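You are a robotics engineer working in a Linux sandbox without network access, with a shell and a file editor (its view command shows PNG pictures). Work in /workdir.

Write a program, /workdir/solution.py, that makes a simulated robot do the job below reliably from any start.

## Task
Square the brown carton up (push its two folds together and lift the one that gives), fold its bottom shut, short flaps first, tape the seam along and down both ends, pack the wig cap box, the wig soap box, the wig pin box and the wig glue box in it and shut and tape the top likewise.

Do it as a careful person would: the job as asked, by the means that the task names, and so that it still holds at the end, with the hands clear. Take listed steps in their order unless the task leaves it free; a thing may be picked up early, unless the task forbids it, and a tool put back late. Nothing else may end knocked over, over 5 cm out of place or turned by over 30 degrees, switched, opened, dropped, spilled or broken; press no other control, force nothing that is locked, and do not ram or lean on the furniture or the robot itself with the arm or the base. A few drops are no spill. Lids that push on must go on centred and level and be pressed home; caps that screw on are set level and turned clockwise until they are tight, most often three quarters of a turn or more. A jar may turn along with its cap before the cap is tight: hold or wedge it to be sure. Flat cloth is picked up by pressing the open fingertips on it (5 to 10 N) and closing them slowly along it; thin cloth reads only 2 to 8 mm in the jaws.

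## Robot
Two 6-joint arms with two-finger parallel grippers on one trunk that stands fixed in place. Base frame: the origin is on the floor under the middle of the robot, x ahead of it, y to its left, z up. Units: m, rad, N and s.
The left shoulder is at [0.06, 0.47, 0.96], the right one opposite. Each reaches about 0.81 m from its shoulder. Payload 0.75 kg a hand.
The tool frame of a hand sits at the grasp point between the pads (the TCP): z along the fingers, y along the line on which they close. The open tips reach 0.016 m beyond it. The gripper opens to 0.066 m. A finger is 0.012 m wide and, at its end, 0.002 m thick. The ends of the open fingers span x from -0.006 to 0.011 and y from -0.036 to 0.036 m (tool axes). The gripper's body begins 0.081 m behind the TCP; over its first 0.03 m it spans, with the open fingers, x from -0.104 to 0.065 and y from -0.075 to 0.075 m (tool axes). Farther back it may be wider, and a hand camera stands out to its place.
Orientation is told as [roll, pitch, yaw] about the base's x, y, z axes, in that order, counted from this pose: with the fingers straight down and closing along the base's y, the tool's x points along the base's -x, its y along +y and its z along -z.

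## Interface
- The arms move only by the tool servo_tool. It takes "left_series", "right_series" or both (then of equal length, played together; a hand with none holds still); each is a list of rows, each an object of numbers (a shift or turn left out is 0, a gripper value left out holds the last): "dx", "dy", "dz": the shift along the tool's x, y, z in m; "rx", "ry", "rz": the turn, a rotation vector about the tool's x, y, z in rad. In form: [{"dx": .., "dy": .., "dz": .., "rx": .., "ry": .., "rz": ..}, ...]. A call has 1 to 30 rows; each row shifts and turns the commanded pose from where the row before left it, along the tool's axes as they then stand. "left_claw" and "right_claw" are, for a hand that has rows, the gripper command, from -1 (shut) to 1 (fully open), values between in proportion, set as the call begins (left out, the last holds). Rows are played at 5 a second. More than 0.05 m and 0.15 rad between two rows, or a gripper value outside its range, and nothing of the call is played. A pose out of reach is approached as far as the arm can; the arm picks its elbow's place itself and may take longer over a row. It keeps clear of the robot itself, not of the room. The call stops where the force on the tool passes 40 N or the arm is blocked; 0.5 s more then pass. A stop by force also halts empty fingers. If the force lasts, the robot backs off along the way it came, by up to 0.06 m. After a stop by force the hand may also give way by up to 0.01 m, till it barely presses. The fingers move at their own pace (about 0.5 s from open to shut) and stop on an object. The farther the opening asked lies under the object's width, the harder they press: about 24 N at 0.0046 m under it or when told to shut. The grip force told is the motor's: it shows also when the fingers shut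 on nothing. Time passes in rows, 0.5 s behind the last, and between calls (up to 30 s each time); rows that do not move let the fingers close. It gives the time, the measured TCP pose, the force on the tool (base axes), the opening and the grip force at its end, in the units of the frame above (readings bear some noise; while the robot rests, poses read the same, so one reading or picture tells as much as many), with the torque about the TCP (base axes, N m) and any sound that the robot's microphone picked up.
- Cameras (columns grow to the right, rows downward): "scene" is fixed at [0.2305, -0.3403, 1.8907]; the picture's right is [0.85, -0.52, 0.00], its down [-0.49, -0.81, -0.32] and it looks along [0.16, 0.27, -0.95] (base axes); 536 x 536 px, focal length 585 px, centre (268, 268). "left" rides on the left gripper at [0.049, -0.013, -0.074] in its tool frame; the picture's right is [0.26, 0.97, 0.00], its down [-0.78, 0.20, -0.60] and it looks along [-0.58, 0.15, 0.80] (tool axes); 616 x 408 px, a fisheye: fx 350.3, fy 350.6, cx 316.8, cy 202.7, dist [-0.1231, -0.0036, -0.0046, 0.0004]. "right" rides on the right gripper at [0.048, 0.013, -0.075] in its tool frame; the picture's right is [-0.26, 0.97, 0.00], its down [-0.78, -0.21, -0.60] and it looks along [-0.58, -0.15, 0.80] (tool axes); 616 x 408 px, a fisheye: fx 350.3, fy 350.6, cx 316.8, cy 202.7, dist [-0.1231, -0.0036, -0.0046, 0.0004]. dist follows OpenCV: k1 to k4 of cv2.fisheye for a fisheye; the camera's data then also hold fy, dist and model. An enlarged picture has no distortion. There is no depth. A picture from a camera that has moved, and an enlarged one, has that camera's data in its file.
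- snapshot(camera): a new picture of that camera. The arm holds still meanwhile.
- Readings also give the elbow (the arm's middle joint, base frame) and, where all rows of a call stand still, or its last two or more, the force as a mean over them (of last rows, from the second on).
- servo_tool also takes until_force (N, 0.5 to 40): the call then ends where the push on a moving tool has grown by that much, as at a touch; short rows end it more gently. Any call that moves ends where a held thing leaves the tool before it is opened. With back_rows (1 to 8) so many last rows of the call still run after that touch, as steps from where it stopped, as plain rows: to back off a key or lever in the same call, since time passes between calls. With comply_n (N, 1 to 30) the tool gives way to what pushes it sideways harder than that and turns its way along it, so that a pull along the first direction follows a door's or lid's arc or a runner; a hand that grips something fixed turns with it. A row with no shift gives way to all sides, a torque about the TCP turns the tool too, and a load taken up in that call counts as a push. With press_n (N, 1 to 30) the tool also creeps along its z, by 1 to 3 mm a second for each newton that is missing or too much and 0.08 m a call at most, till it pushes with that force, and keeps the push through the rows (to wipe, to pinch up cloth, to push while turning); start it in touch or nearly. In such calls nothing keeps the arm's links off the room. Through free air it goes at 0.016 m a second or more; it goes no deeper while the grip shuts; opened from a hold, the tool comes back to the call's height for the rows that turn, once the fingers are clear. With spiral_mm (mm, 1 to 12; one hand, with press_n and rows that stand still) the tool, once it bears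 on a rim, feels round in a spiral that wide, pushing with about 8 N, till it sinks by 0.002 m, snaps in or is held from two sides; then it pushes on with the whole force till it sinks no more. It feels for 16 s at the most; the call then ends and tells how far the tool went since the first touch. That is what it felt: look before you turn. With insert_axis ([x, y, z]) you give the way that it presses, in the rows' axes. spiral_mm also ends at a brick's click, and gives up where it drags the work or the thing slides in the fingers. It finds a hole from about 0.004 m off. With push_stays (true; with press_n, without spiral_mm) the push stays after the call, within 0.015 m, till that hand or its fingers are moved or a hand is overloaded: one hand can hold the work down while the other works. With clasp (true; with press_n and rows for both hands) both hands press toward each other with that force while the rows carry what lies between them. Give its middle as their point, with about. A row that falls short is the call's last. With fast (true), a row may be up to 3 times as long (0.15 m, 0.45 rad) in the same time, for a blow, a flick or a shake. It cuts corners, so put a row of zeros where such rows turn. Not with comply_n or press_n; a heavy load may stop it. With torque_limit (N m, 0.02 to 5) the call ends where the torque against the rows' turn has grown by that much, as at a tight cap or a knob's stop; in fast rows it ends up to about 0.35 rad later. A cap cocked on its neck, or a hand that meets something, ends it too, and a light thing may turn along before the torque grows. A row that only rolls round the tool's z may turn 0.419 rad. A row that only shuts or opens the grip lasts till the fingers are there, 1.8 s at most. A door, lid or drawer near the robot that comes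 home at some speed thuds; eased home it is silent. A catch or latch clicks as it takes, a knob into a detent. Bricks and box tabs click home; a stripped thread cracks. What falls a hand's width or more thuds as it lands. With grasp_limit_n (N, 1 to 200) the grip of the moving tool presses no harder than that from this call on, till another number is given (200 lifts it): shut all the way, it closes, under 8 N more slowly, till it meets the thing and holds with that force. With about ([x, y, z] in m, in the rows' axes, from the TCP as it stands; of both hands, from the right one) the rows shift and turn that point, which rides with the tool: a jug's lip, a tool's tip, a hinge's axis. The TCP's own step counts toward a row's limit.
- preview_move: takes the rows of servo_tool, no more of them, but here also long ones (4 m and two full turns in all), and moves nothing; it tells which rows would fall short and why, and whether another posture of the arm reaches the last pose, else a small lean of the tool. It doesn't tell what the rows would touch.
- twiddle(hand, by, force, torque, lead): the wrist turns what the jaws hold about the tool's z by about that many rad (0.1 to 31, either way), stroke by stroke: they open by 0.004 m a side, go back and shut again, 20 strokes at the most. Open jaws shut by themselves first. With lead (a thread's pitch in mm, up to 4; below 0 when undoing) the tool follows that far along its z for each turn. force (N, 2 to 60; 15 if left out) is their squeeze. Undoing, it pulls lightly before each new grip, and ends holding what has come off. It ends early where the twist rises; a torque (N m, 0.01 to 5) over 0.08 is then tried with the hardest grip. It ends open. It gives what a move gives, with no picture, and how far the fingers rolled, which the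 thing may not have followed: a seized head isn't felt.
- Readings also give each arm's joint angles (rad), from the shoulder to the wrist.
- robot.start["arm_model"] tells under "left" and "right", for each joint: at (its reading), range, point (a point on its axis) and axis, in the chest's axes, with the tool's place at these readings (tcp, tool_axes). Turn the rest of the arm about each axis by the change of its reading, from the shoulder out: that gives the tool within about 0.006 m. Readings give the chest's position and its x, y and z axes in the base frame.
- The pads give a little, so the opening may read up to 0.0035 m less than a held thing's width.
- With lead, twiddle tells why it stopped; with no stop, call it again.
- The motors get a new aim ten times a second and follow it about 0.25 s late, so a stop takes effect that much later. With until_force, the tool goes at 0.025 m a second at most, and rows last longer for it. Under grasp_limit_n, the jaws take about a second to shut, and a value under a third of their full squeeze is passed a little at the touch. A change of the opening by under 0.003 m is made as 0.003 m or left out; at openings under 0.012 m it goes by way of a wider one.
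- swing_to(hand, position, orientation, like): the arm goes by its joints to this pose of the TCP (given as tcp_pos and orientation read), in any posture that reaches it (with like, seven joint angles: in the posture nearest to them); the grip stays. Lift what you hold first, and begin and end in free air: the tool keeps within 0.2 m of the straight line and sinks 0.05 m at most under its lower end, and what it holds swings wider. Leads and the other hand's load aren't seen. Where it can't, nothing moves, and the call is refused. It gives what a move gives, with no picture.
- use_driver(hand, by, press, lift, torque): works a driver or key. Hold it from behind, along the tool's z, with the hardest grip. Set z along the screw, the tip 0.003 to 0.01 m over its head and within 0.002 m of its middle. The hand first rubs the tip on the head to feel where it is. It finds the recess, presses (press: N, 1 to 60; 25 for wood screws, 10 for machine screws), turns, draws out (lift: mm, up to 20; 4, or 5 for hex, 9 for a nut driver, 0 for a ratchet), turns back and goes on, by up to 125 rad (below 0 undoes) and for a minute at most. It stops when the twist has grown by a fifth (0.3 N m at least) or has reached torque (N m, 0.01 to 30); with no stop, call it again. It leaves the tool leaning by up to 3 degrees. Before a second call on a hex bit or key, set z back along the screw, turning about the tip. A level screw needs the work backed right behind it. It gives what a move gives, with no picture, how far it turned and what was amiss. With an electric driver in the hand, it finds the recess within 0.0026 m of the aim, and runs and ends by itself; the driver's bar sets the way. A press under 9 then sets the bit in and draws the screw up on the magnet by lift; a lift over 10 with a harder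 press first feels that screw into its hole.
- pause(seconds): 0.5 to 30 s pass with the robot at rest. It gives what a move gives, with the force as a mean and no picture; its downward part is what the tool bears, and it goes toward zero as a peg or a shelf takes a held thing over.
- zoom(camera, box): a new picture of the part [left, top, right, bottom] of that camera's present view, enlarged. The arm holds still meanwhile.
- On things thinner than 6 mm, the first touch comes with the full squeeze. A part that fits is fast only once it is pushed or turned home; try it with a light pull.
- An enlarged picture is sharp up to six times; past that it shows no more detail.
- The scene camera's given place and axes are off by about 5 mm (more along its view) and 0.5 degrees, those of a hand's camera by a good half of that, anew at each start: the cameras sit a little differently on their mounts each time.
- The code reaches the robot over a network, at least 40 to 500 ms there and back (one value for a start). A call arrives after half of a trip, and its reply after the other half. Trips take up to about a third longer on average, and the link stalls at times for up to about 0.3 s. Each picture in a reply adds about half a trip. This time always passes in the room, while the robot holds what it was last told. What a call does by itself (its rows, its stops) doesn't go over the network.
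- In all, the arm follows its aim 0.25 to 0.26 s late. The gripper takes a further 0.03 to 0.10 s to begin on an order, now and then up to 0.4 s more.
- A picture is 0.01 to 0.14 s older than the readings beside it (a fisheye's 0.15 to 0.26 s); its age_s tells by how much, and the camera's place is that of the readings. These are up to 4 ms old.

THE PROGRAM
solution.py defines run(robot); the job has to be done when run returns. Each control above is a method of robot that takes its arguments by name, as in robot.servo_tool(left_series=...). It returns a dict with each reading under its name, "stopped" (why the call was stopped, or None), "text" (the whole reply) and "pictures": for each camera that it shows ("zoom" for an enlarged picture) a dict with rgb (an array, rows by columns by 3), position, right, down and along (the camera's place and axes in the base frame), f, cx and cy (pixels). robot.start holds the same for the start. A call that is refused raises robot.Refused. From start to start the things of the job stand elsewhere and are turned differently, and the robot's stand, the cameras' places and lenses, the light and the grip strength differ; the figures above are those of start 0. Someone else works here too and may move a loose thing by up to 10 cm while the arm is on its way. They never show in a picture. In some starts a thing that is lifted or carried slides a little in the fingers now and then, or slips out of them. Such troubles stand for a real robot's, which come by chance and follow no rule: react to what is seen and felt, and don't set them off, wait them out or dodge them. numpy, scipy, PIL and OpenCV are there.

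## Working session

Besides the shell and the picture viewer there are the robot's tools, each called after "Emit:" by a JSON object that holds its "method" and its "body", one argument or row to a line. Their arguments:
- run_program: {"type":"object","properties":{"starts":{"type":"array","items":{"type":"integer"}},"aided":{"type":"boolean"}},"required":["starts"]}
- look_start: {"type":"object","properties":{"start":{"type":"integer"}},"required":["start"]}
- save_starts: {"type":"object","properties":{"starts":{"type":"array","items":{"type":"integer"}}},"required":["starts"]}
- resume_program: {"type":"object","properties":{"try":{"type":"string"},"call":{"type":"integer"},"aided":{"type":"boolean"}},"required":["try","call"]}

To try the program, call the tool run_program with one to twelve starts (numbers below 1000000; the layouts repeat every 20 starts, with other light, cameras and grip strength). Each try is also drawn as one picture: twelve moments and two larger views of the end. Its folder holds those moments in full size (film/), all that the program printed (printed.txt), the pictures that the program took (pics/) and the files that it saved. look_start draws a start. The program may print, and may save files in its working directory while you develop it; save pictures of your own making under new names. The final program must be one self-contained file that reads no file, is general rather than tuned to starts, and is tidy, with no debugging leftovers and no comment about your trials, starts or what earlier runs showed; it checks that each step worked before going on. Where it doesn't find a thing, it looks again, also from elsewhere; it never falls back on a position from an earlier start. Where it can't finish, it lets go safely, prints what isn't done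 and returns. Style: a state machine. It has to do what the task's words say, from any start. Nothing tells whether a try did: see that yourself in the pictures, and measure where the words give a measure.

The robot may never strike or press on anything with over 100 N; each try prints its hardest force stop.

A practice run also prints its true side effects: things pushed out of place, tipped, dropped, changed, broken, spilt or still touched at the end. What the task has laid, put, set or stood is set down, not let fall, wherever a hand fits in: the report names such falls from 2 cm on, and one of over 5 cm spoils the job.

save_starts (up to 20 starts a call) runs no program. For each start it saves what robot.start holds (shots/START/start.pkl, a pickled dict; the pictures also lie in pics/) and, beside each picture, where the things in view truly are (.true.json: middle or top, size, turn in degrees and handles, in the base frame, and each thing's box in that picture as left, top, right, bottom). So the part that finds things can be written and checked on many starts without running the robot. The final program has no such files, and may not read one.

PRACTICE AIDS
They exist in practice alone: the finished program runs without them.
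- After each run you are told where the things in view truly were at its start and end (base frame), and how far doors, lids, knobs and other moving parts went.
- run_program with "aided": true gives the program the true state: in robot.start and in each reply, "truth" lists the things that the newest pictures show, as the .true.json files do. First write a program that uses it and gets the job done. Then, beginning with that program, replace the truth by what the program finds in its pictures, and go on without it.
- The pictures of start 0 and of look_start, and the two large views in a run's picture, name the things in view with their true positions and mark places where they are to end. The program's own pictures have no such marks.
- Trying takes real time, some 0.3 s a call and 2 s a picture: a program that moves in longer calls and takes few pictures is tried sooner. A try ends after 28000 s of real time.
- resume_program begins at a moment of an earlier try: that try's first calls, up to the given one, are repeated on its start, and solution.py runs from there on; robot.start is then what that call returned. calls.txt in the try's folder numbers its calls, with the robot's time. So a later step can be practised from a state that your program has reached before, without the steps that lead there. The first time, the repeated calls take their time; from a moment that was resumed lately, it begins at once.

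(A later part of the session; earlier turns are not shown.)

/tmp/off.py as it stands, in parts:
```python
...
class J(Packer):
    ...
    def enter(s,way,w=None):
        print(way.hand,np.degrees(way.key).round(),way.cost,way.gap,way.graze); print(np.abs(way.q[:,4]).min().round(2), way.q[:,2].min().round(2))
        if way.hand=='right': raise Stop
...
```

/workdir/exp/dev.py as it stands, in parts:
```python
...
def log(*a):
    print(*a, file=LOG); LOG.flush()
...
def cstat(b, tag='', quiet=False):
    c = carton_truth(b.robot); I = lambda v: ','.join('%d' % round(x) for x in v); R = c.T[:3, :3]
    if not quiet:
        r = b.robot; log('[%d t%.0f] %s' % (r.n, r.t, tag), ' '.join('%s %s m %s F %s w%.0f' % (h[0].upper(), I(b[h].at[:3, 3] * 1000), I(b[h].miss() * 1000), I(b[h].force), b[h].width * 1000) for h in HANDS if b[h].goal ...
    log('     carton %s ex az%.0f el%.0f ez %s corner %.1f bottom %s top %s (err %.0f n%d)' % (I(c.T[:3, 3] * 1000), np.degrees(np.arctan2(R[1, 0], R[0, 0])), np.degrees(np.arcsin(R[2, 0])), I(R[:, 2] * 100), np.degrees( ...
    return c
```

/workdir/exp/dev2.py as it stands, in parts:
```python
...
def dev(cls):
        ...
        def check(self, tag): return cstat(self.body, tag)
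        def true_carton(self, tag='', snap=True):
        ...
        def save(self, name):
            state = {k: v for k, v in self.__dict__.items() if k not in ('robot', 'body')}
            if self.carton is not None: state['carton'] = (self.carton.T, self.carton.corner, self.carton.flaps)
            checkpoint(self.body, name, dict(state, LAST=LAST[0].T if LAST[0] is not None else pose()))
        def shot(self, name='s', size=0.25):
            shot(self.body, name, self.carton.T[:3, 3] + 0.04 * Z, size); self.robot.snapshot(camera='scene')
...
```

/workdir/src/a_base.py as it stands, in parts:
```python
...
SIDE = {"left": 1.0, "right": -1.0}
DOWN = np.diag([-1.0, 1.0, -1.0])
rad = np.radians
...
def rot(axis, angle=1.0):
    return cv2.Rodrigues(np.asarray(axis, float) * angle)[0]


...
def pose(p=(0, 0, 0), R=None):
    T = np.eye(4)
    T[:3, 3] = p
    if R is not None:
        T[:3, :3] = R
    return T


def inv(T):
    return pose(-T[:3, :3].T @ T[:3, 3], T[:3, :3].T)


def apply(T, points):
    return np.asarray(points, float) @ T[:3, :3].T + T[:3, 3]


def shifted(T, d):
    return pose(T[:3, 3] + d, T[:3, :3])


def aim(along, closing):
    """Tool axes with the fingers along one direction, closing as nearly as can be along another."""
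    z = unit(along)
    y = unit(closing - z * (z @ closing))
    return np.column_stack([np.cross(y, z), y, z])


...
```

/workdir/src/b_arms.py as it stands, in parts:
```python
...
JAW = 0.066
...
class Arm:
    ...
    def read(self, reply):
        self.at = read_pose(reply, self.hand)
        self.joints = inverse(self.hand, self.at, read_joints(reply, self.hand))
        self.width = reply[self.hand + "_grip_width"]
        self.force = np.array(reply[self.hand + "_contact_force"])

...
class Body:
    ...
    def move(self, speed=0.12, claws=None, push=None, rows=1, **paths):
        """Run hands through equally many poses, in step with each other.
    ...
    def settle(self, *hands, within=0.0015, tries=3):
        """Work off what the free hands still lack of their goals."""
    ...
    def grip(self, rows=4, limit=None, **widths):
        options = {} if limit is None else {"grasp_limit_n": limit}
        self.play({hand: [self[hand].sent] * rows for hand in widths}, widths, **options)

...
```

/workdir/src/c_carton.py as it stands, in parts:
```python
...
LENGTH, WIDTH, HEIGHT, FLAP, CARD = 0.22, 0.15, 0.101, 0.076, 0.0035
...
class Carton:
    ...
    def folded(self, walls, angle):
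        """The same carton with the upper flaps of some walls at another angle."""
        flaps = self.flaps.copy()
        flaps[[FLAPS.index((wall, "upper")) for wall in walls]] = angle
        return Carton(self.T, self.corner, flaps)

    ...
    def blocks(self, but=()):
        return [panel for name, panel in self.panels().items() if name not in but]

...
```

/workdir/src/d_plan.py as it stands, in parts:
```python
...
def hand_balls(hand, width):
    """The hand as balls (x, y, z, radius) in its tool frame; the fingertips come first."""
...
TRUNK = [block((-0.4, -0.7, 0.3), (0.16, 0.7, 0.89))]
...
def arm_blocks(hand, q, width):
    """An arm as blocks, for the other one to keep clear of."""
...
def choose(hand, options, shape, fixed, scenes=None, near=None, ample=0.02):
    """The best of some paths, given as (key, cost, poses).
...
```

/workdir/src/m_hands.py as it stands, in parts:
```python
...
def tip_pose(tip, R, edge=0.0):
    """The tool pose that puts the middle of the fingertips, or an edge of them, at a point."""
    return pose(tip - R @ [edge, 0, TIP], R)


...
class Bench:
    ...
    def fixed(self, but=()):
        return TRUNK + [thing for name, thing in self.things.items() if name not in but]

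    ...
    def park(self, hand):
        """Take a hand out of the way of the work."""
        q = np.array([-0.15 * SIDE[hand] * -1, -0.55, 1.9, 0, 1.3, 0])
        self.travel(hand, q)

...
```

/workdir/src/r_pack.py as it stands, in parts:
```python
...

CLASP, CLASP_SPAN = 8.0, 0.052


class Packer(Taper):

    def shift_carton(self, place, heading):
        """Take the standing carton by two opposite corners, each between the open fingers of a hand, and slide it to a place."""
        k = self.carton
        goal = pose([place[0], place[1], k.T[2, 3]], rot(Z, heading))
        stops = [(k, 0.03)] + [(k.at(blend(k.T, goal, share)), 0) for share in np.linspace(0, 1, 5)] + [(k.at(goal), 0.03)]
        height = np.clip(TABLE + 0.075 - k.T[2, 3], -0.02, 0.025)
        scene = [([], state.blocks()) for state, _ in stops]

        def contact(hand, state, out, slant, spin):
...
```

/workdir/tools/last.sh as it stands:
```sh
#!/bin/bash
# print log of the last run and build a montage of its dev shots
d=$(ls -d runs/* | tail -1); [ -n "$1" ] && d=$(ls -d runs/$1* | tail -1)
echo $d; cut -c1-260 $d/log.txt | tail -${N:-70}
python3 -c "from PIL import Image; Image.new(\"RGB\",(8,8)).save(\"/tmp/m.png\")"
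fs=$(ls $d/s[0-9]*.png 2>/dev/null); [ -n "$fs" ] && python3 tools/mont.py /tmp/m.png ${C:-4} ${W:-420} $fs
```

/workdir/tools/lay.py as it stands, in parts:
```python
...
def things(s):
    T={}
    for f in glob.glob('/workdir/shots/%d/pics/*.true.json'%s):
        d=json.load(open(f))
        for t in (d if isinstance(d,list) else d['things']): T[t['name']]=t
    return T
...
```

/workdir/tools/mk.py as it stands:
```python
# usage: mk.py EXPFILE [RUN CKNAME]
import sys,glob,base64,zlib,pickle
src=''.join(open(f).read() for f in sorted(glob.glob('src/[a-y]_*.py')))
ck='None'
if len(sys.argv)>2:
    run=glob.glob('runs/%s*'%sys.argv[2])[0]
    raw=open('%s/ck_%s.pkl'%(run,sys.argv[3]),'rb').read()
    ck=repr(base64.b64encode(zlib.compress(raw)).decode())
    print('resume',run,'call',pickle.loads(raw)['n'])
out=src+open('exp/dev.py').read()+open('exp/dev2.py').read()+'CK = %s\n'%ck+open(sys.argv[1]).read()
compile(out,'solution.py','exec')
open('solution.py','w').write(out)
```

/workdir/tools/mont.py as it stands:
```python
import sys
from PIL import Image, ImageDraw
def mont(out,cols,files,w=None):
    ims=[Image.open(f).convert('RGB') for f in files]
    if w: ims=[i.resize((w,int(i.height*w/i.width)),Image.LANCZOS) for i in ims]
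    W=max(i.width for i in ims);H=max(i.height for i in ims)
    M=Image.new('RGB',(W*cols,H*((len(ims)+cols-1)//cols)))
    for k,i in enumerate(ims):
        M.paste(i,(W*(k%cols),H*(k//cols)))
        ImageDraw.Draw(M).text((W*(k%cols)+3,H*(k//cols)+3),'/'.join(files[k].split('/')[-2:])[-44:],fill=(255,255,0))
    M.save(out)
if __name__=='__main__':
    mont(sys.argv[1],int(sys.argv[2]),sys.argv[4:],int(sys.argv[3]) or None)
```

Emit:
{"method": "resume_program", "body": {
  "try": "064_start9",
  "call": 144,
  "aided": true
}}

```text
start 9: the program ran to its end; ended at 298 s after 30 calls; force stops 0; side effects: none; picture: runs/078_start9/film.png
truly, at the start (base frame, m): brown carton middle [0.4, 0.165, 0.742], turned -90.0 degrees; wig cap box middle [0.278, -0.202, 0.761], turned -97.0 degrees; brown carton inside top [0.355, 0.165, 0.818], turned -90.0 degrees; wig soap box middle [0.364, -0.209, 0.76], turned -95.0 degrees; wig pin box middle [0.446, -0.216, 0.758], turned -94.0 degrees; wig glue box middle [0.517, -0.222, 0.759], turned -92.0 degrees; brown carton left bottom flap middle [0.315, 0.2, 0.748], turned to 0.0 degrees (shut 90.0, open 0.0); brown carton front bottom flap middle [0.311, 0.165, 0.742], turned to 0.0 degrees (shut 90.0, open 0.0); brown carton left wall middle [0.4, 0.2, 0.748], turned to 2.0 degrees (shut 90.0, open 0.0); brown carton back bottom flap middle [0.311, 0.015, 0.751], turned to 0.0 degrees (shut 90.0, open 0.0); order tray middle [0.398, -0.212, 0.745], turned -95.0 degrees; brown carton back wall middle [0.4, 0.015, 0.751], turned to 178.0 degrees (shut 90.0, open 0.0); brown carton left top flap middle [0.485, 0.2, 0.748], turned to 0.0 degrees (shut 90.0, open 0.0); brown carton front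 top flap middle [0.489, 0.165, 0.742], turned to 0.0 degrees (shut 90.0, open 0.0); brown carton back top flap middle [0.489, 0.015, 0.751], turned to 0.0 degrees (shut 90.0, open 0.0); red tape gun middle [0.401, 0.418, 0.773], turned -4.0 degrees
truly, at the end (base frame, m): brown carton middle [0.41, 0.221, 0.792], turned 25.0 degrees; wig cap box middle [0.278, -0.202, 0.761], turned -97.0 degrees; wig soap box middle [0.364, -0.209, 0.76], turned -95.0 degrees; wig pin box middle [0.446, -0.216, 0.758], turned -94.0 degrees; wig glue box middle [0.517, -0.222, 0.759], turned -92.0 degrees; brown carton back wall middle [0.481, 0.084, 0.792], turned to 92.5 degrees (shut 90.0, open 0.0); brown carton front top flap middle [0.41, 0.22, 0.881], turned to 1.1 degrees (shut 90.0, open 0.0); brown carton back top flap middle [0.48, 0.085, 0.881], turned to 0.4 degrees (shut 90.0, open 0.0); brown carton back bottom flap middle [0.464, 0.119, 0.742], turned to 90.3 degrees (shut 90.0, open 0.0); brown carton left wall middle [0.344, 0.105, 0.792], turned to 87.5 degrees (shut 90.0, open 0.0); brown carton left bottom flap middle [0.378, 0.123, 0.746], turned to 90.2 degrees (shut 90.0, open 0.0); brown carton right bottom flap middle [0.513, 0.182, 0.747], turned to 91.5 degrees (shut 90.0, open 0.0); brown carton left top flap middle [0.344, 0.105, 0.877], turned to 0.0 degrees (shut 90.0, open 0.0); brown carton right wall middle [0.547, 0.2, 0.792], turned to 87.5 degrees (shut 90.0, open 0.0); packing tray middle [0.405, 0.411, 0.745], turned -95.0 degrees; red tape gun middle [0.386, 0.425, 0.773], turned 0.0 degrees
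truly, parts that move: brown carton left bottom flap turns from 90 (shut) to 0 (open) degrees: 0 at the start, 0 to 92.6 on the way, 90.2 at the end; brown carton front bottom flap turns from 90 (shut) to 0 (open) degrees: 0 at the start, 0 to 90.3 on the way, 90.3 at the end; brown carton left wall turns from 90 (shut) to 0 (open) degrees: 2 at the start, 2 to 87.5 on the way, 87.5 at the end; brown carton back bottom flap turns from 90 (shut) to 0 (open) degrees: 0 at the start, 0 to 90.4 on the way, 90.3 at the end; brown carton back wall turns from 90 (shut) to 0 (open) degrees: 178 at the start, 92.5 to 178 on the way, 92.5 at the end; brown carton left top flap turns from 90 (shut) to 0 (open) degrees: 0 at the start, 0 to 0 on the way, 0 at the end; brown carton front top flap turns from 90 (shut) to 0 (open) degrees: 0 at the start, 0 to 1.4 on the way, 1.1 at the end; brown carton back top flap turns from 90 (shut) to 0 (open) degrees: 0 at the start, 0 to 0.9 on the way, 0.4 at the end
```

```bash
cd /workdir && N=90 C=2 W=600 tools/last.sh | cut -c1-140
```

```text
runs/078_start9
[145 t248] start L 304,406,869 m -2,-1,0 F -2,-1,-10 w45 R 371,24,1004 m 2,-1,7 F 6,5,-2 w0
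     carton 370,121,866 ex az42 el0 ez 0,0,-100 corner 87.5 bottom 90,93,90,94 top 1,0,1,0 (err 1 n8)
    left (40, 180) cost 0.4 gap 41 graze 16 [-0.13  0.38  2.09 -1.13  1.   -0.83] [-0.11  0.67  1.53 -0.91  1.28 -0.98]
    travel left 2.9 2
    right (30, 180) cost 1.0 gap 37 graze 22 [0.78 0.51 2.   1.94 0.67 0.69] [0.84 0.54 1.94 2.22 0.52 0.6 ]
    travel right 2.0 2
[150 t258] clasped L 400,241,852 m -2,-1,-1 F -10,6,5 w60 R 339,-2,850 m 0,0,0 F -9,-14,7 w60
     carton 368,124,866 ex az35 el-0 ez 0,0,-100 corner 87.5 bottom 90,93,90,94 top 1,0,1,0 (err 1 n10)
[151 t260] slid L 484,241,851 m -2,-1,-1 F -16,2,3 w60 R 373,17,850 m -1,1,0 F -10,-14,6 w60
     carton 427,134,867 ex az22 el0 ez 1,0,-100 corner 87.5 bottom 90,93,90,94 top 1,0,1,0 (err 1 n10)
[153 t261] shifted L 495,273,852 m 1,1,-1 F -18,1,3 w60 R 367,-11,850 m 1,1,0 F 10,13,-9 w60
     carton 427,134,866 ex az22 el-0 ez 0,0,-100 corner 87.5 bottom 90,93,90,94 top 1,0,1,0 (err 1 n10)
== checkpoint shifted 153
    left (8, -75) cost 19.4 gap -10 graze 34 [-0.12  0.68  2.35  1.2  -1.49 -1.42] [-0.18  0.77  2.4   0.96 -1.45  0.29]
    travel left 3.9 3
    right (35, -24, 180) cost 2.6 gap 43 graze 17 [0.69 0.82 1.28 1.22 0.72 1.44] [0.69 0.9  1.27 1.31 0.7  1.32]
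    travel right 2.9 2
[160 t275] near L 379,246,851 m 0,1,1 F -4,1,6 w51 R 465,22,854 m -1,0,-2 F -16,-14,4 w0
     carton 427,134,866 ex az22 el-0 ez 0,0,-100 corner 87.5 bottom 90,93,90,94 top 1,0,1,0 (err 1 n10)
[161 t277] clasped L 392,225,852 m 4,4,2 F -13,18,10 w52 R 457,44,852 m 0,-2,-3 F -14,-27,5 w0
     carton 426,142,868 ex az19 el-0 ez -1,2,-100 corner 87.5 bottom 90,93,90,94 top 1,0,1,0 (err 1 n10)
[162 t279] half L 397,226,911 m 1,2,1 F 6,8,-11 w51 R 464,46,912 m 0,-3,-5 F 1,-11,-10 w0
     carton 425,141,915 ex az16 el29 ez 44,23,-87 corner 87.5 bottom 90,92,90,94 top 1,0,0,0 (err 1 n10)
[163 t282] turned L 405,228,869 m -1,0,-1 F -9,13,8 w51 R 476,48,877 m 5,-4,-1 F 10,-6,4 w0
     carton 444,147,860 ex az-53 el88 ez 90,44,-1 corner 87.5 bottom 90,91,90,93 top 1,0,0,1 (err 1 n10)
[164 t283] down L 405,228,856 m -2,-1,2 F -14,15,14 w51 R 477,48,861 m 6,-4,0 F 7,-9,5 w0
     carton 442,146,854 ex az116 el87 ez 90,43,0 corner 87.5 bottom 90,91,90,93 top 1,0,0,1 (err 1 n10)
[165 t284] off L 397,250,855 m 0,-1,0 F 9,-2,-13 w51 R 482,29,861 m 1,0,-1 F 20,17,-9 w0
     carton 441,148,854 ex az115 el87 ez 91,42,0 corner 87.5 bottom 90,91,90,93 top 1,0,0,1 (err 1 n10)
[166 t288] near L 392,250,856 m -1,-1,-1 F -8,0,8 w51 R 482,28,862 m 1,-1,0 F 16,13,-7 w0
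     carton 441,148,854 ex az115 el87 ez 91,42,0 corner 87.5 bottom 90,91,90,93 top 1,0,0,1 (err 1 n10)
[167 t289] clasped L 407,231,858 m 4,4,2 F -13,17,10 w52 R 474,49,859 m 3,-3,-3 F -15,-28,6 w0
     carton 442,147,855 ex az104 el89 ez 94,33,0 corner 87.5 bottom 90,91,90,93 top 1,0,0,1 (err 1 n10)
[168 t292] half L 404,229,892 m 2,2,1 F 7,11,-12 w51 R 472,48,893 m 2,-3,-5 F 22,6,-9 w0
     carton 441,148,876 ex az-151 el61 ez 85,24,47 corner 87.5 bottom 90,91,90,92 top 1,0,0,1 (err 1 n10)
[169 t294] turned L 390,222,822 m -2,0,0 F -12,14,10 w51 R 462,42,828 m 5,-4,-1 F 10,-7,5 w0
     carton 448,151,810 ex az-154 el1 ez 3,-2,100 corner 87.5 bottom 90,90,90,92 top 1,0,0,1 (err 1 n10)
[170 t296] down L 388,222,804 m -3,0,-1 F -12,14,10 w51 R 461,42,812 m 4,-4,-2 F -11,-26,7 w0
     carton 447,150,795 ex az-154 el1 ez 2,0,100 corner 87.5 bottom 90,90,90,92 top 1,0,0,1 (err 1 n10)
[171 t297] off L 381,244,805 m -1,-2,-1 F 7,-3,2 w51 R 467,24,813 m 1,1,0 F 19,16,-11 w0
     carton 445,153,792 ex az-155 el0 ez 0,0,100 corner 87.5 bottom 90,90,90,92 top 1,0,0,1 (err 1 n10)
[[ 0.9239 -0.3825  0.0013  0.4274]
 [ 0.3825  0.9239 -0.0008  0.1343]
 [-0.0009  0.0012  1.      0.7924]
 [ 0.      0.      0.      1.    ]] [90.4 94.5 90.3 92.6  0.8 -0.   1.1  0. ]
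[172 t297] end L 381,244,805 m -1,-2,-1 F 7,-3,2 w51 R 467,24,813 m 1,1,0 F 19,16,-11 w0
     carton 445,152,792 ex az-155 el-0 ez 0,0,100 corner 87.5 bottom 90,90,90,92 top 1,0,0,1 (err 1 n10)
== checkpoint upright 174
```

```bash
cd /workdir
python3 - <<'E'
s=open('src/r_pack.py').read()
s=s.replace('''CLASP, CLASP_SPAN = 8.0, 0.052
''','''CLASP, CLASP_SPAN = 8.0, 0.052
BOXES = {"wig cap box": (0.1, 0.052, 0.034), "wig soap box": (0.085, 0.055, 0.032),
         "wig pin box": (0.075, 0.045, 0.028), "wig glue box": (0.09, 0.036, 0.03)}
SLOTS = dict(zip(BOXES, (-0.079, 0.078, -0.024, 0.026)))
FLOOR = CARD - HEIGHT / 2
SPREAD, GENTLE = rad(-35), 10


def box_hold(size, lean, roll):
    """The tool in the frame of a box (x across it, y along it), leaning toward the box's -y and rolled toward its -x."""
    R = rot(Y, -roll) @ rot(X, lean) @ aim(-Z, -X)
    return tip_pose(np.array([0, 0.008, size[2] / 2 - 0.014]), R)
''')
s+='''
    def spread_flaps(self):
        """Bend both long flaps outward, to make room for the hand."""
        k = self.carton
        stations = np.array([(0.04, 0.115), (0.045, 0.05), (0.085, 0.048), (0.115, 0.035), (0.13, 0.012), (0.132, 0.11)])
        ways = {}
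        for hand in ("right", "left"):
            tips = [np.array([0, SIDE[hand] * y, HEIGHT / 2 + z]) for y, z in stations]
            options = [((out, along, spin), ((out - 20) / 20) ** 2 + (along / 40) ** 2,
                        [k.T @ tip_pose(tip, rot(X, -SIDE[hand] * rad(out)) @ rot(Y, rad(along)) @ DOWN @ rot(Z, rad(spin))) for tip in tips])
                       for out in (15, 25) for along in (-30, -15, 0) for spin in (90, 270)]
            mate = [arm_blocks("right", q, 0) for q in ways["right"].q] if ways else [[]] * len(stations)
            scene = [(k.blocks(but=[("front", "upper"), ("back", "upper")]) + blocks, []) for blocks in mate]
            ways[hand] = choose(hand, options, hand_balls(hand, 0), self.fixed(), lambda key: scene, self.body[hand].joints)
        for way in ways.values():
            self.enter(way, 0.0)
        self.body.move(0.1, **{hand: way.path[1] for hand, way in ways.items()})
        self.check("inside")
        self.body.move(0.07, **{hand: way.path[2:5] for hand, way in ways.items()})
        self.check("spread")
        self.body.move(0.12, **{hand: way.path[5] for hand, way in ways.items()})
        self.carton = k.folded(("front", "back"), SPREAD)

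    def pack(self, name):
        """Take a box by its long sides, lower it into the middle of the carton, move it over to its place and let go."""
        size, slot, k = np.array(BOXES[name]), SLOTS[name], self.carton
        B = self.things.pop(name)[0]
        B = B @ pose(R=rot(Z, np.pi / 2 * np.sign(-B[1, 0])))
        width = min(size[1] + 0.022, JAW)
        options = [((lean, roll), ((lean - 18) / 15) ** 2 + (roll / 12) ** 2,
                    [shifted(B @ box_hold(size, rad(lean), rad(roll)), rise * Z) for rise in (0.06, 0)])
                   for lean in (18, 26, 34) for roll in (0, 8, 15, 22)]
        pick = choose("right", options, hand_balls("right", width), TRUNK + k.blocks(), None, self.body["right"].joints)
        self.enter(pick, width)
        self.body.settle("right")
        self.body.move(0.08, right=pick.path[1])
        self.body.settle("right")
        self.bcheck(name, "down")
        self.body.grip(rows=5, limit=GENTLE, right=0.0)
        self.body.move(0.12, right=pick.path[0])
        self.bcheck(name, "lifted")
        hold = inv(B) @ pick.path[1]
        signs = np.array([(i, j, h) for i in (-1, 1) for j in (-1, 0, 1) for h in (-1, 1)])
        self.loads["right"] = np.c_[apply(inv(hold), signs * (size[[1, 0, 2]] / 2 - 0.006)), np.full(len(signs), 0.006)]
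        aside = WIDTH / 2 - size[0] / 2 - 0.009
        roll = np.sign(slot) * np.interp(abs(slot), [0.02, 0.08], [0, rad(27)])

        def held(x, z, roll, y=aside):
            R = box_hold(size, rad(18), roll)[:3, :3] @ hold[:3, :3].T
            low = (signs * size[[1, 0, 2]] / 2 @ R.T)[:, 2].min()
            return k.T @ pose([x, y, FLOOR + z - low], R) @ hold

        path = [held(0, 0.2, 0, aside - 0.008), held(0, 0.14, 0, aside - 0.008), held(0, 0.055, 0), held(slot * 0.9, 0.04, roll), held(slot, 0.008, roll)]
        scene = [(k.blocks(), [])] * len(path)
        way = choose("right", [(0, 0, path)], hand_balls("right", size[1]), self.fixed(), lambda key: scene, self.body["right"].joints, 0.01)
        self.enter(way)
        self.bcheck(name, "over")
        self.body.move(0.1, right=path[1:3])
        self.bcheck(name, "in")
        self.body.move(0.08, right=path[3:])
        self.bcheck(name, "low")
        self.body.grip(rows=2, right=self.body["right"].width + 0.012)
        self.loads["right"] = np.zeros((0, 4))
        self.bcheck(name, "let go")
        self.body.move(0.15, right=path[-2::-1])
        self.bcheck(name, "out")
'''
open('src/r_pack.py','w').write(s)
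s=open('exp/dev2.py').read()
s+='''def bcheck(j, name, tag):
    t = j.robot.truth[name]; I = lambda v: ','.join('%d' % round(x) for x in v); b = j.body
    k = cstat(b, tag); A = b['right'].at
    T = k.T if k.T[:3, 0] @ j.carton.T[:3, 0] > 0 else k.T @ np.diag([-1., -1, 1, 1])
    log('     %s%s in carton %s in tool %s yaw %s tilt %s foot %s' % (name, '' if name in j.robot.fresh else ' OLD', I(apply(inv(T), t['centre']) * 1000), I(apply(inv(A), t['centre']) * 1000), t['yaw'], t.get('tilt'), t.get('foot_top_z')))
Packer.bcheck = bcheck
'''
open('exp/dev2.py','w').write(s)
E
cat > exp/v1.py <<'E'
def run(robot):
    j = dev(Packer)(robot); b = j.body; r = j.robot
    k = j.true_carton('start')
    j.shift_carton([0.37, 0.02], rad(5))
    j.true_carton('shifted')
    j.spread_flaps()
    j.true_carton('spread'); j.park('left'); j.shot(); j.save('spread')
    for name in BOXES:
        j.pack(name); j.true_carton('')
    j.park('right'); j.shot(); j.save('packed')
E
python3 tools/mk.py exp/v1.py 078 upright
```

```text
resume runs/078_start9 call 174
```

Emit:
{"method": "resume_program", "body": {
  "try": "078_start9",
  "call": 174,
  "aided": true
}}

```text
start 9: the program crashed; ended at 350 s after 30 calls; force stops 0; side effects: pc caps is still touched; picture: runs/079_start9/film.png
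truly, at the start (base frame, m): brown carton middle [0.4, 0.165, 0.742], turned -90.0 degrees; wig cap box middle [0.278, -0.202, 0.761], turned -97.0 degrees; brown carton inside top [0.355, 0.165, 0.818], turned -90.0 degrees; wig soap box middle [0.364, -0.209, 0.76], turned -95.0 degrees; wig pin box middle [0.446, -0.216, 0.758], turned -94.0 degrees; wig glue box middle [0.517, -0.222, 0.759], turned -92.0 degrees; brown carton left bottom flap middle [0.315, 0.2, 0.748], turned to 0.0 degrees (shut 90.0, open 0.0); brown carton front bottom flap middle [0.311, 0.165, 0.742], turned to 0.0 degrees (shut 90.0, open 0.0); brown carton left wall middle [0.4, 0.2, 0.748], turned to 2.0 degrees (shut 90.0, open 0.0); brown carton back bottom flap middle [0.311, 0.015, 0.751], turned to 0.0 degrees (shut 90.0, open 0.0); order tray middle [0.398, -0.212, 0.745], turned -95.0 degrees; brown carton back wall middle [0.4, 0.015, 0.751], turned to 178.0 degrees (shut 90.0, open 0.0); brown carton left top flap middle [0.485, 0.2, 0.748], turned to 0.0 degrees (shut 90.0, open 0.0); brown carton front top flap middle [0.489, 0.165, 0.742], turned to 0.0 degrees (shut 90.0, open 0.0); brown carton back top flap middle [0.489, 0.015, 0.751], turned to 0.0 degrees (shut 90.0, open 0.0); red tape gun middle [0.401, 0.418, 0.773], turned -4.0 degrees
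truly, at the end (base frame, m): brown carton middle [0.293, 0.208, 0.792], turned 4.0 degrees; wig cap box middle [0.276, -0.203, 0.82], turned -95.0 degrees; brown carton inside top [0.298, 0.131, 0.748], turned 4.0 degrees; wig soap box middle [0.364, -0.209, 0.76], turned -95.0 degrees; wig pin box middle [0.446, -0.216, 0.758], turned -94.0 degrees; wig glue box middle [0.517, -0.222, 0.759], turned -92.0 degrees; order tray middle [0.398, -0.212, 0.745], turned -95.0 degrees; brown carton back wall middle [0.309, 0.055, 0.792], turned to 92.5 degrees (shut 90.0, open 0.0); brown carton back top flap middle [0.309, 0.056, 0.881], turned to 1.3 degrees (shut 90.0, open 0.0); brown carton back bottom flap middle [0.307, 0.093, 0.742], turned to 90.3 degrees (shut 90.0, open 0.0); brown carton left wall middle [0.19, 0.124, 0.792], turned to 87.5 degrees (shut 90.0, open 0.0); brown carton left top flap middle [0.19, 0.124, 0.877], turned to 0.1 degrees (shut 90.0, open 0.0); brown carton left bottom flap middle [0.228, 0.128, 0.746], turned to 90.0 degrees (shut 90.0, open 0.0); brown carton right bottom flap middle [0.375, 0.135, 0.746], turned to 90.1 degrees (shut 90.0, open 0.0); brown carton right wall middle [0.413, 0.139, 0.792], turned to 87.5 degrees (shut 90.0, open 0.0); brown carton right top flap middle [0.412, 0.139, 0.877], turned to 1.3 degrees (shut 90.0, open 0.0)
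truly, parts that move: brown carton left bottom flap turns from 90 (shut) to 0 (open) degrees: 0 at the start, 0 to 92.6 on the way, 90 at the end; brown carton front bottom flap turns from 90 (shut) to 0 (open) degrees: 0 at the start, 0 to 90.3 on the way, 90.3 at the end; brown carton left wall turns from 90 (shut) to 0 (open) degrees: 2 at the start, 2 to 87.5 on the way, 87.5 at the end; brown carton back bottom flap turns from 90 (shut) to 0 (open) degrees: 0 at the start, 0 to 90.4 on the way, 90.3 at the end; brown carton back wall turns from 90 (shut) to 0 (open) degrees: 178 at the start, 92.5 to 178 on the way, 92.5 at the end; brown carton left top flap turns from 90 (shut) to 0 (open) degrees: 0 at the start, 0 to 0.1 on the way, 0.1 at the end; brown carton front top flap turns from 90 (shut) to 0 (open) degrees: 0 at the start, -0.3 to 1.4 on the way, -0.3 at the end; brown carton back top flap turns from 90 (shut) to 0 (open) degrees: 0 at the start, 0 to 1.3 on the way, 1.3 at the end
Traceback (most recent call last):
  File "solution.py", line 1313, in run
    j.pack(name); j.true_carton('')
    ~~~~~~^^^^^^
  File "solution.py", line 1117, in pack
    self.enter(way)
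    ~~~~~~~~~~^^^^^
  File "solution.py", line 620, in enter
    raise Trouble("the %s hand can't get at its work" % way.hand)
<run_path>.Trouble: the right hand can't get at its work
```

```bash
cd /workdir && N=130 C=2 W=600 tools/last.sh | cut -c1-140
```

```text
runs/079_start9
[175 t298] start L 381,244,805 m -1,-2,-1 F 7,-3,2 w51 R 467,24,813 m 1,1,0 F 19,16,-11 w0
     carton 445,152,792 ex az-155 el-0 ez 0,0,100 corner 87.5 bottom 90,90,90,92 top 1,0,0,1 (err 1 n10)
    left (50, 0) cost 2.6 gap 33 graze 20 [-0.12  0.77  1.35  2.43 -1.29 -1.05] [-0.46  0.99  0.91  2.46 -1.47 -1.18]
    travel left 8.0 2
    right (40, 0) cost 26.8 gap -14 graze 24 [ 0.93  0.62  1.77 -1.16 -0.24  0.95] [ 1.24  0.35  2.35  0.63 -0.48 -0.33]
    travel right 3.0 2
[182 t313] clasped L 509,254,825 m -1,-4,1 F 21,-1,0 w60 R 380,45,823 m 0,0,2 F -8,-14,8 w60
     carton 448,156,792 ex az-159 el0 ez 0,0,100 corner 87.5 bottom 90,90,90,92 top 1,0,0,1 (err 1 n11)
[183 t316] slid L 461,94,823 m -6,-4,-1 F -23,14,3 w60 R 274,-59,824 m 2,0,2 F 7,10,-10 w60
     carton 367,25,792 ex az179 el0 ez 0,0,100 corner 87.5 bottom 90,90,90,91 top 1,0,0,1 (err 1 n11)
[185 t318] shifted L 487,119,822 m 0,-1,-2 F -24,12,3 w60 R 263,-79,825 m 10,2,4 F 16,20,-12 w60
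     carton 367,25,792 ex az179 el0 ez 0,0,100 corner 87.5 bottom 90,90,90,91 top 1,0,0,1 (err 1 n11)
    right (25, 0, 270) cost 0.5 gap 48 graze inf [ 0.87  0.43  1.32  0.31  1.06 -0.79] [ 0.73  0.21  1.67  0.38  0.99 -0.99]
    travel right 42.3 2
    left (25, 0, 270) cost 1.3 gap 34 graze inf [-0.79  0.31  1.5  -0.36  1.04 -2.21] [-0.62  0.13  1.78 -0.42  1.01 -1.99]
    travel left 8.2 3
[192 t333] inside L 368,76,908 m 0,0,1 F 2,-4,6 w0 R 366,-27,908 m 0,0,0 F 2,4,7 w0
     carton 298,124,792 ex az180 el-0 ez 0,0,100 corner 87.5 bottom 90,90,90,90 top 1,0,1,1 (err 1 n10)
[193 t335] spread L 368,160,868 m -1,-1,-2 F 0,0,5 w0 R 366,-112,870 m 1,0,1 F 3,2,5 w0
     carton 301,130,792 ex az-177 el-0 ez 0,0,100 corner 87.5 bottom 90,90,90,90 top 0,0,1,1 (err 1 n9)
[195 t337] spread L 369,165,967 m 0,1,0 F 0,0,-8 w0 R 366,-116,967 m 1,-1,0 F -1,-1,-10 w0
     carton 301,132,792 ex az-176 el-0 ez 0,0,100 corner 87.5 bottom 90,90,90,90 top 0,0,1,1 (err 1 n9)
    travel left 0.5 2
== checkpoint spread 198
    right (18, 0) cost 1.1 gap 39 graze inf [ 0.78  0.12  2.28  0.39  0.52 -0.99] [ 0.78  0.3   2.31  0.62  0.34 -1.23]
    travel right 0.5 2
[202 t346] down L 341,511,1136 m -1,0,-1 F 7,-1,4 w0 R 278,-199,779 m -1,0,-1 F 4,2,6 w66
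     carton 301,131,792 ex az-176 el-0 ez 0,0,100 corner 87.5 bottom 90,90,90,90 top 0,0,1,1 (err 1 n9)
     wig cap box in carton -45,-331,-31 in tool 8,-1,16 yaw -97.0 tilt 0 foot [0.744, 0.778]
[204 t350] lifted L 340,511,1136 m -1,0,-1 F 6,0,3 w0 R 278,-200,836 m -1,-1,-3 F -2,-2,-12 w52
     carton 301,131,792 ex az-176 el-0 ez 0,0,100 corner 87.5 bottom 90,90,90,90 top 0,0,1,1 (err 1 n9)
     wig cap box in carton -47,-332,27 in tool 8,1,14 yaw -95.0 tilt 0 foot [0.803, 0.837]
    right 0 cost 213.6 gap -9 graze inf [ 1.15  1.04 -0.02  0.14  1.63 -0.45] [ 1.14  1.36  0.13  0.55  1.51 -0.44]
```

```bash
cd /workdir && wc -l src/*.py exp/dev.py exp/dev2.py exp/e9.py exp/v1.py
```

```text
  129 src/a_base.py
  183 src/b_arms.py
   69 src/c_carton.py
  182 src/d_plan.py
   68 src/m_hands.py
  128 src/p_flaps.py
  193 src/q_tape.py
  175 src/r_pack.py
  110 exp/dev.py
   66 exp/dev2.py
   45 exp/e9.py
   10 exp/v1.py
 1358 total
```

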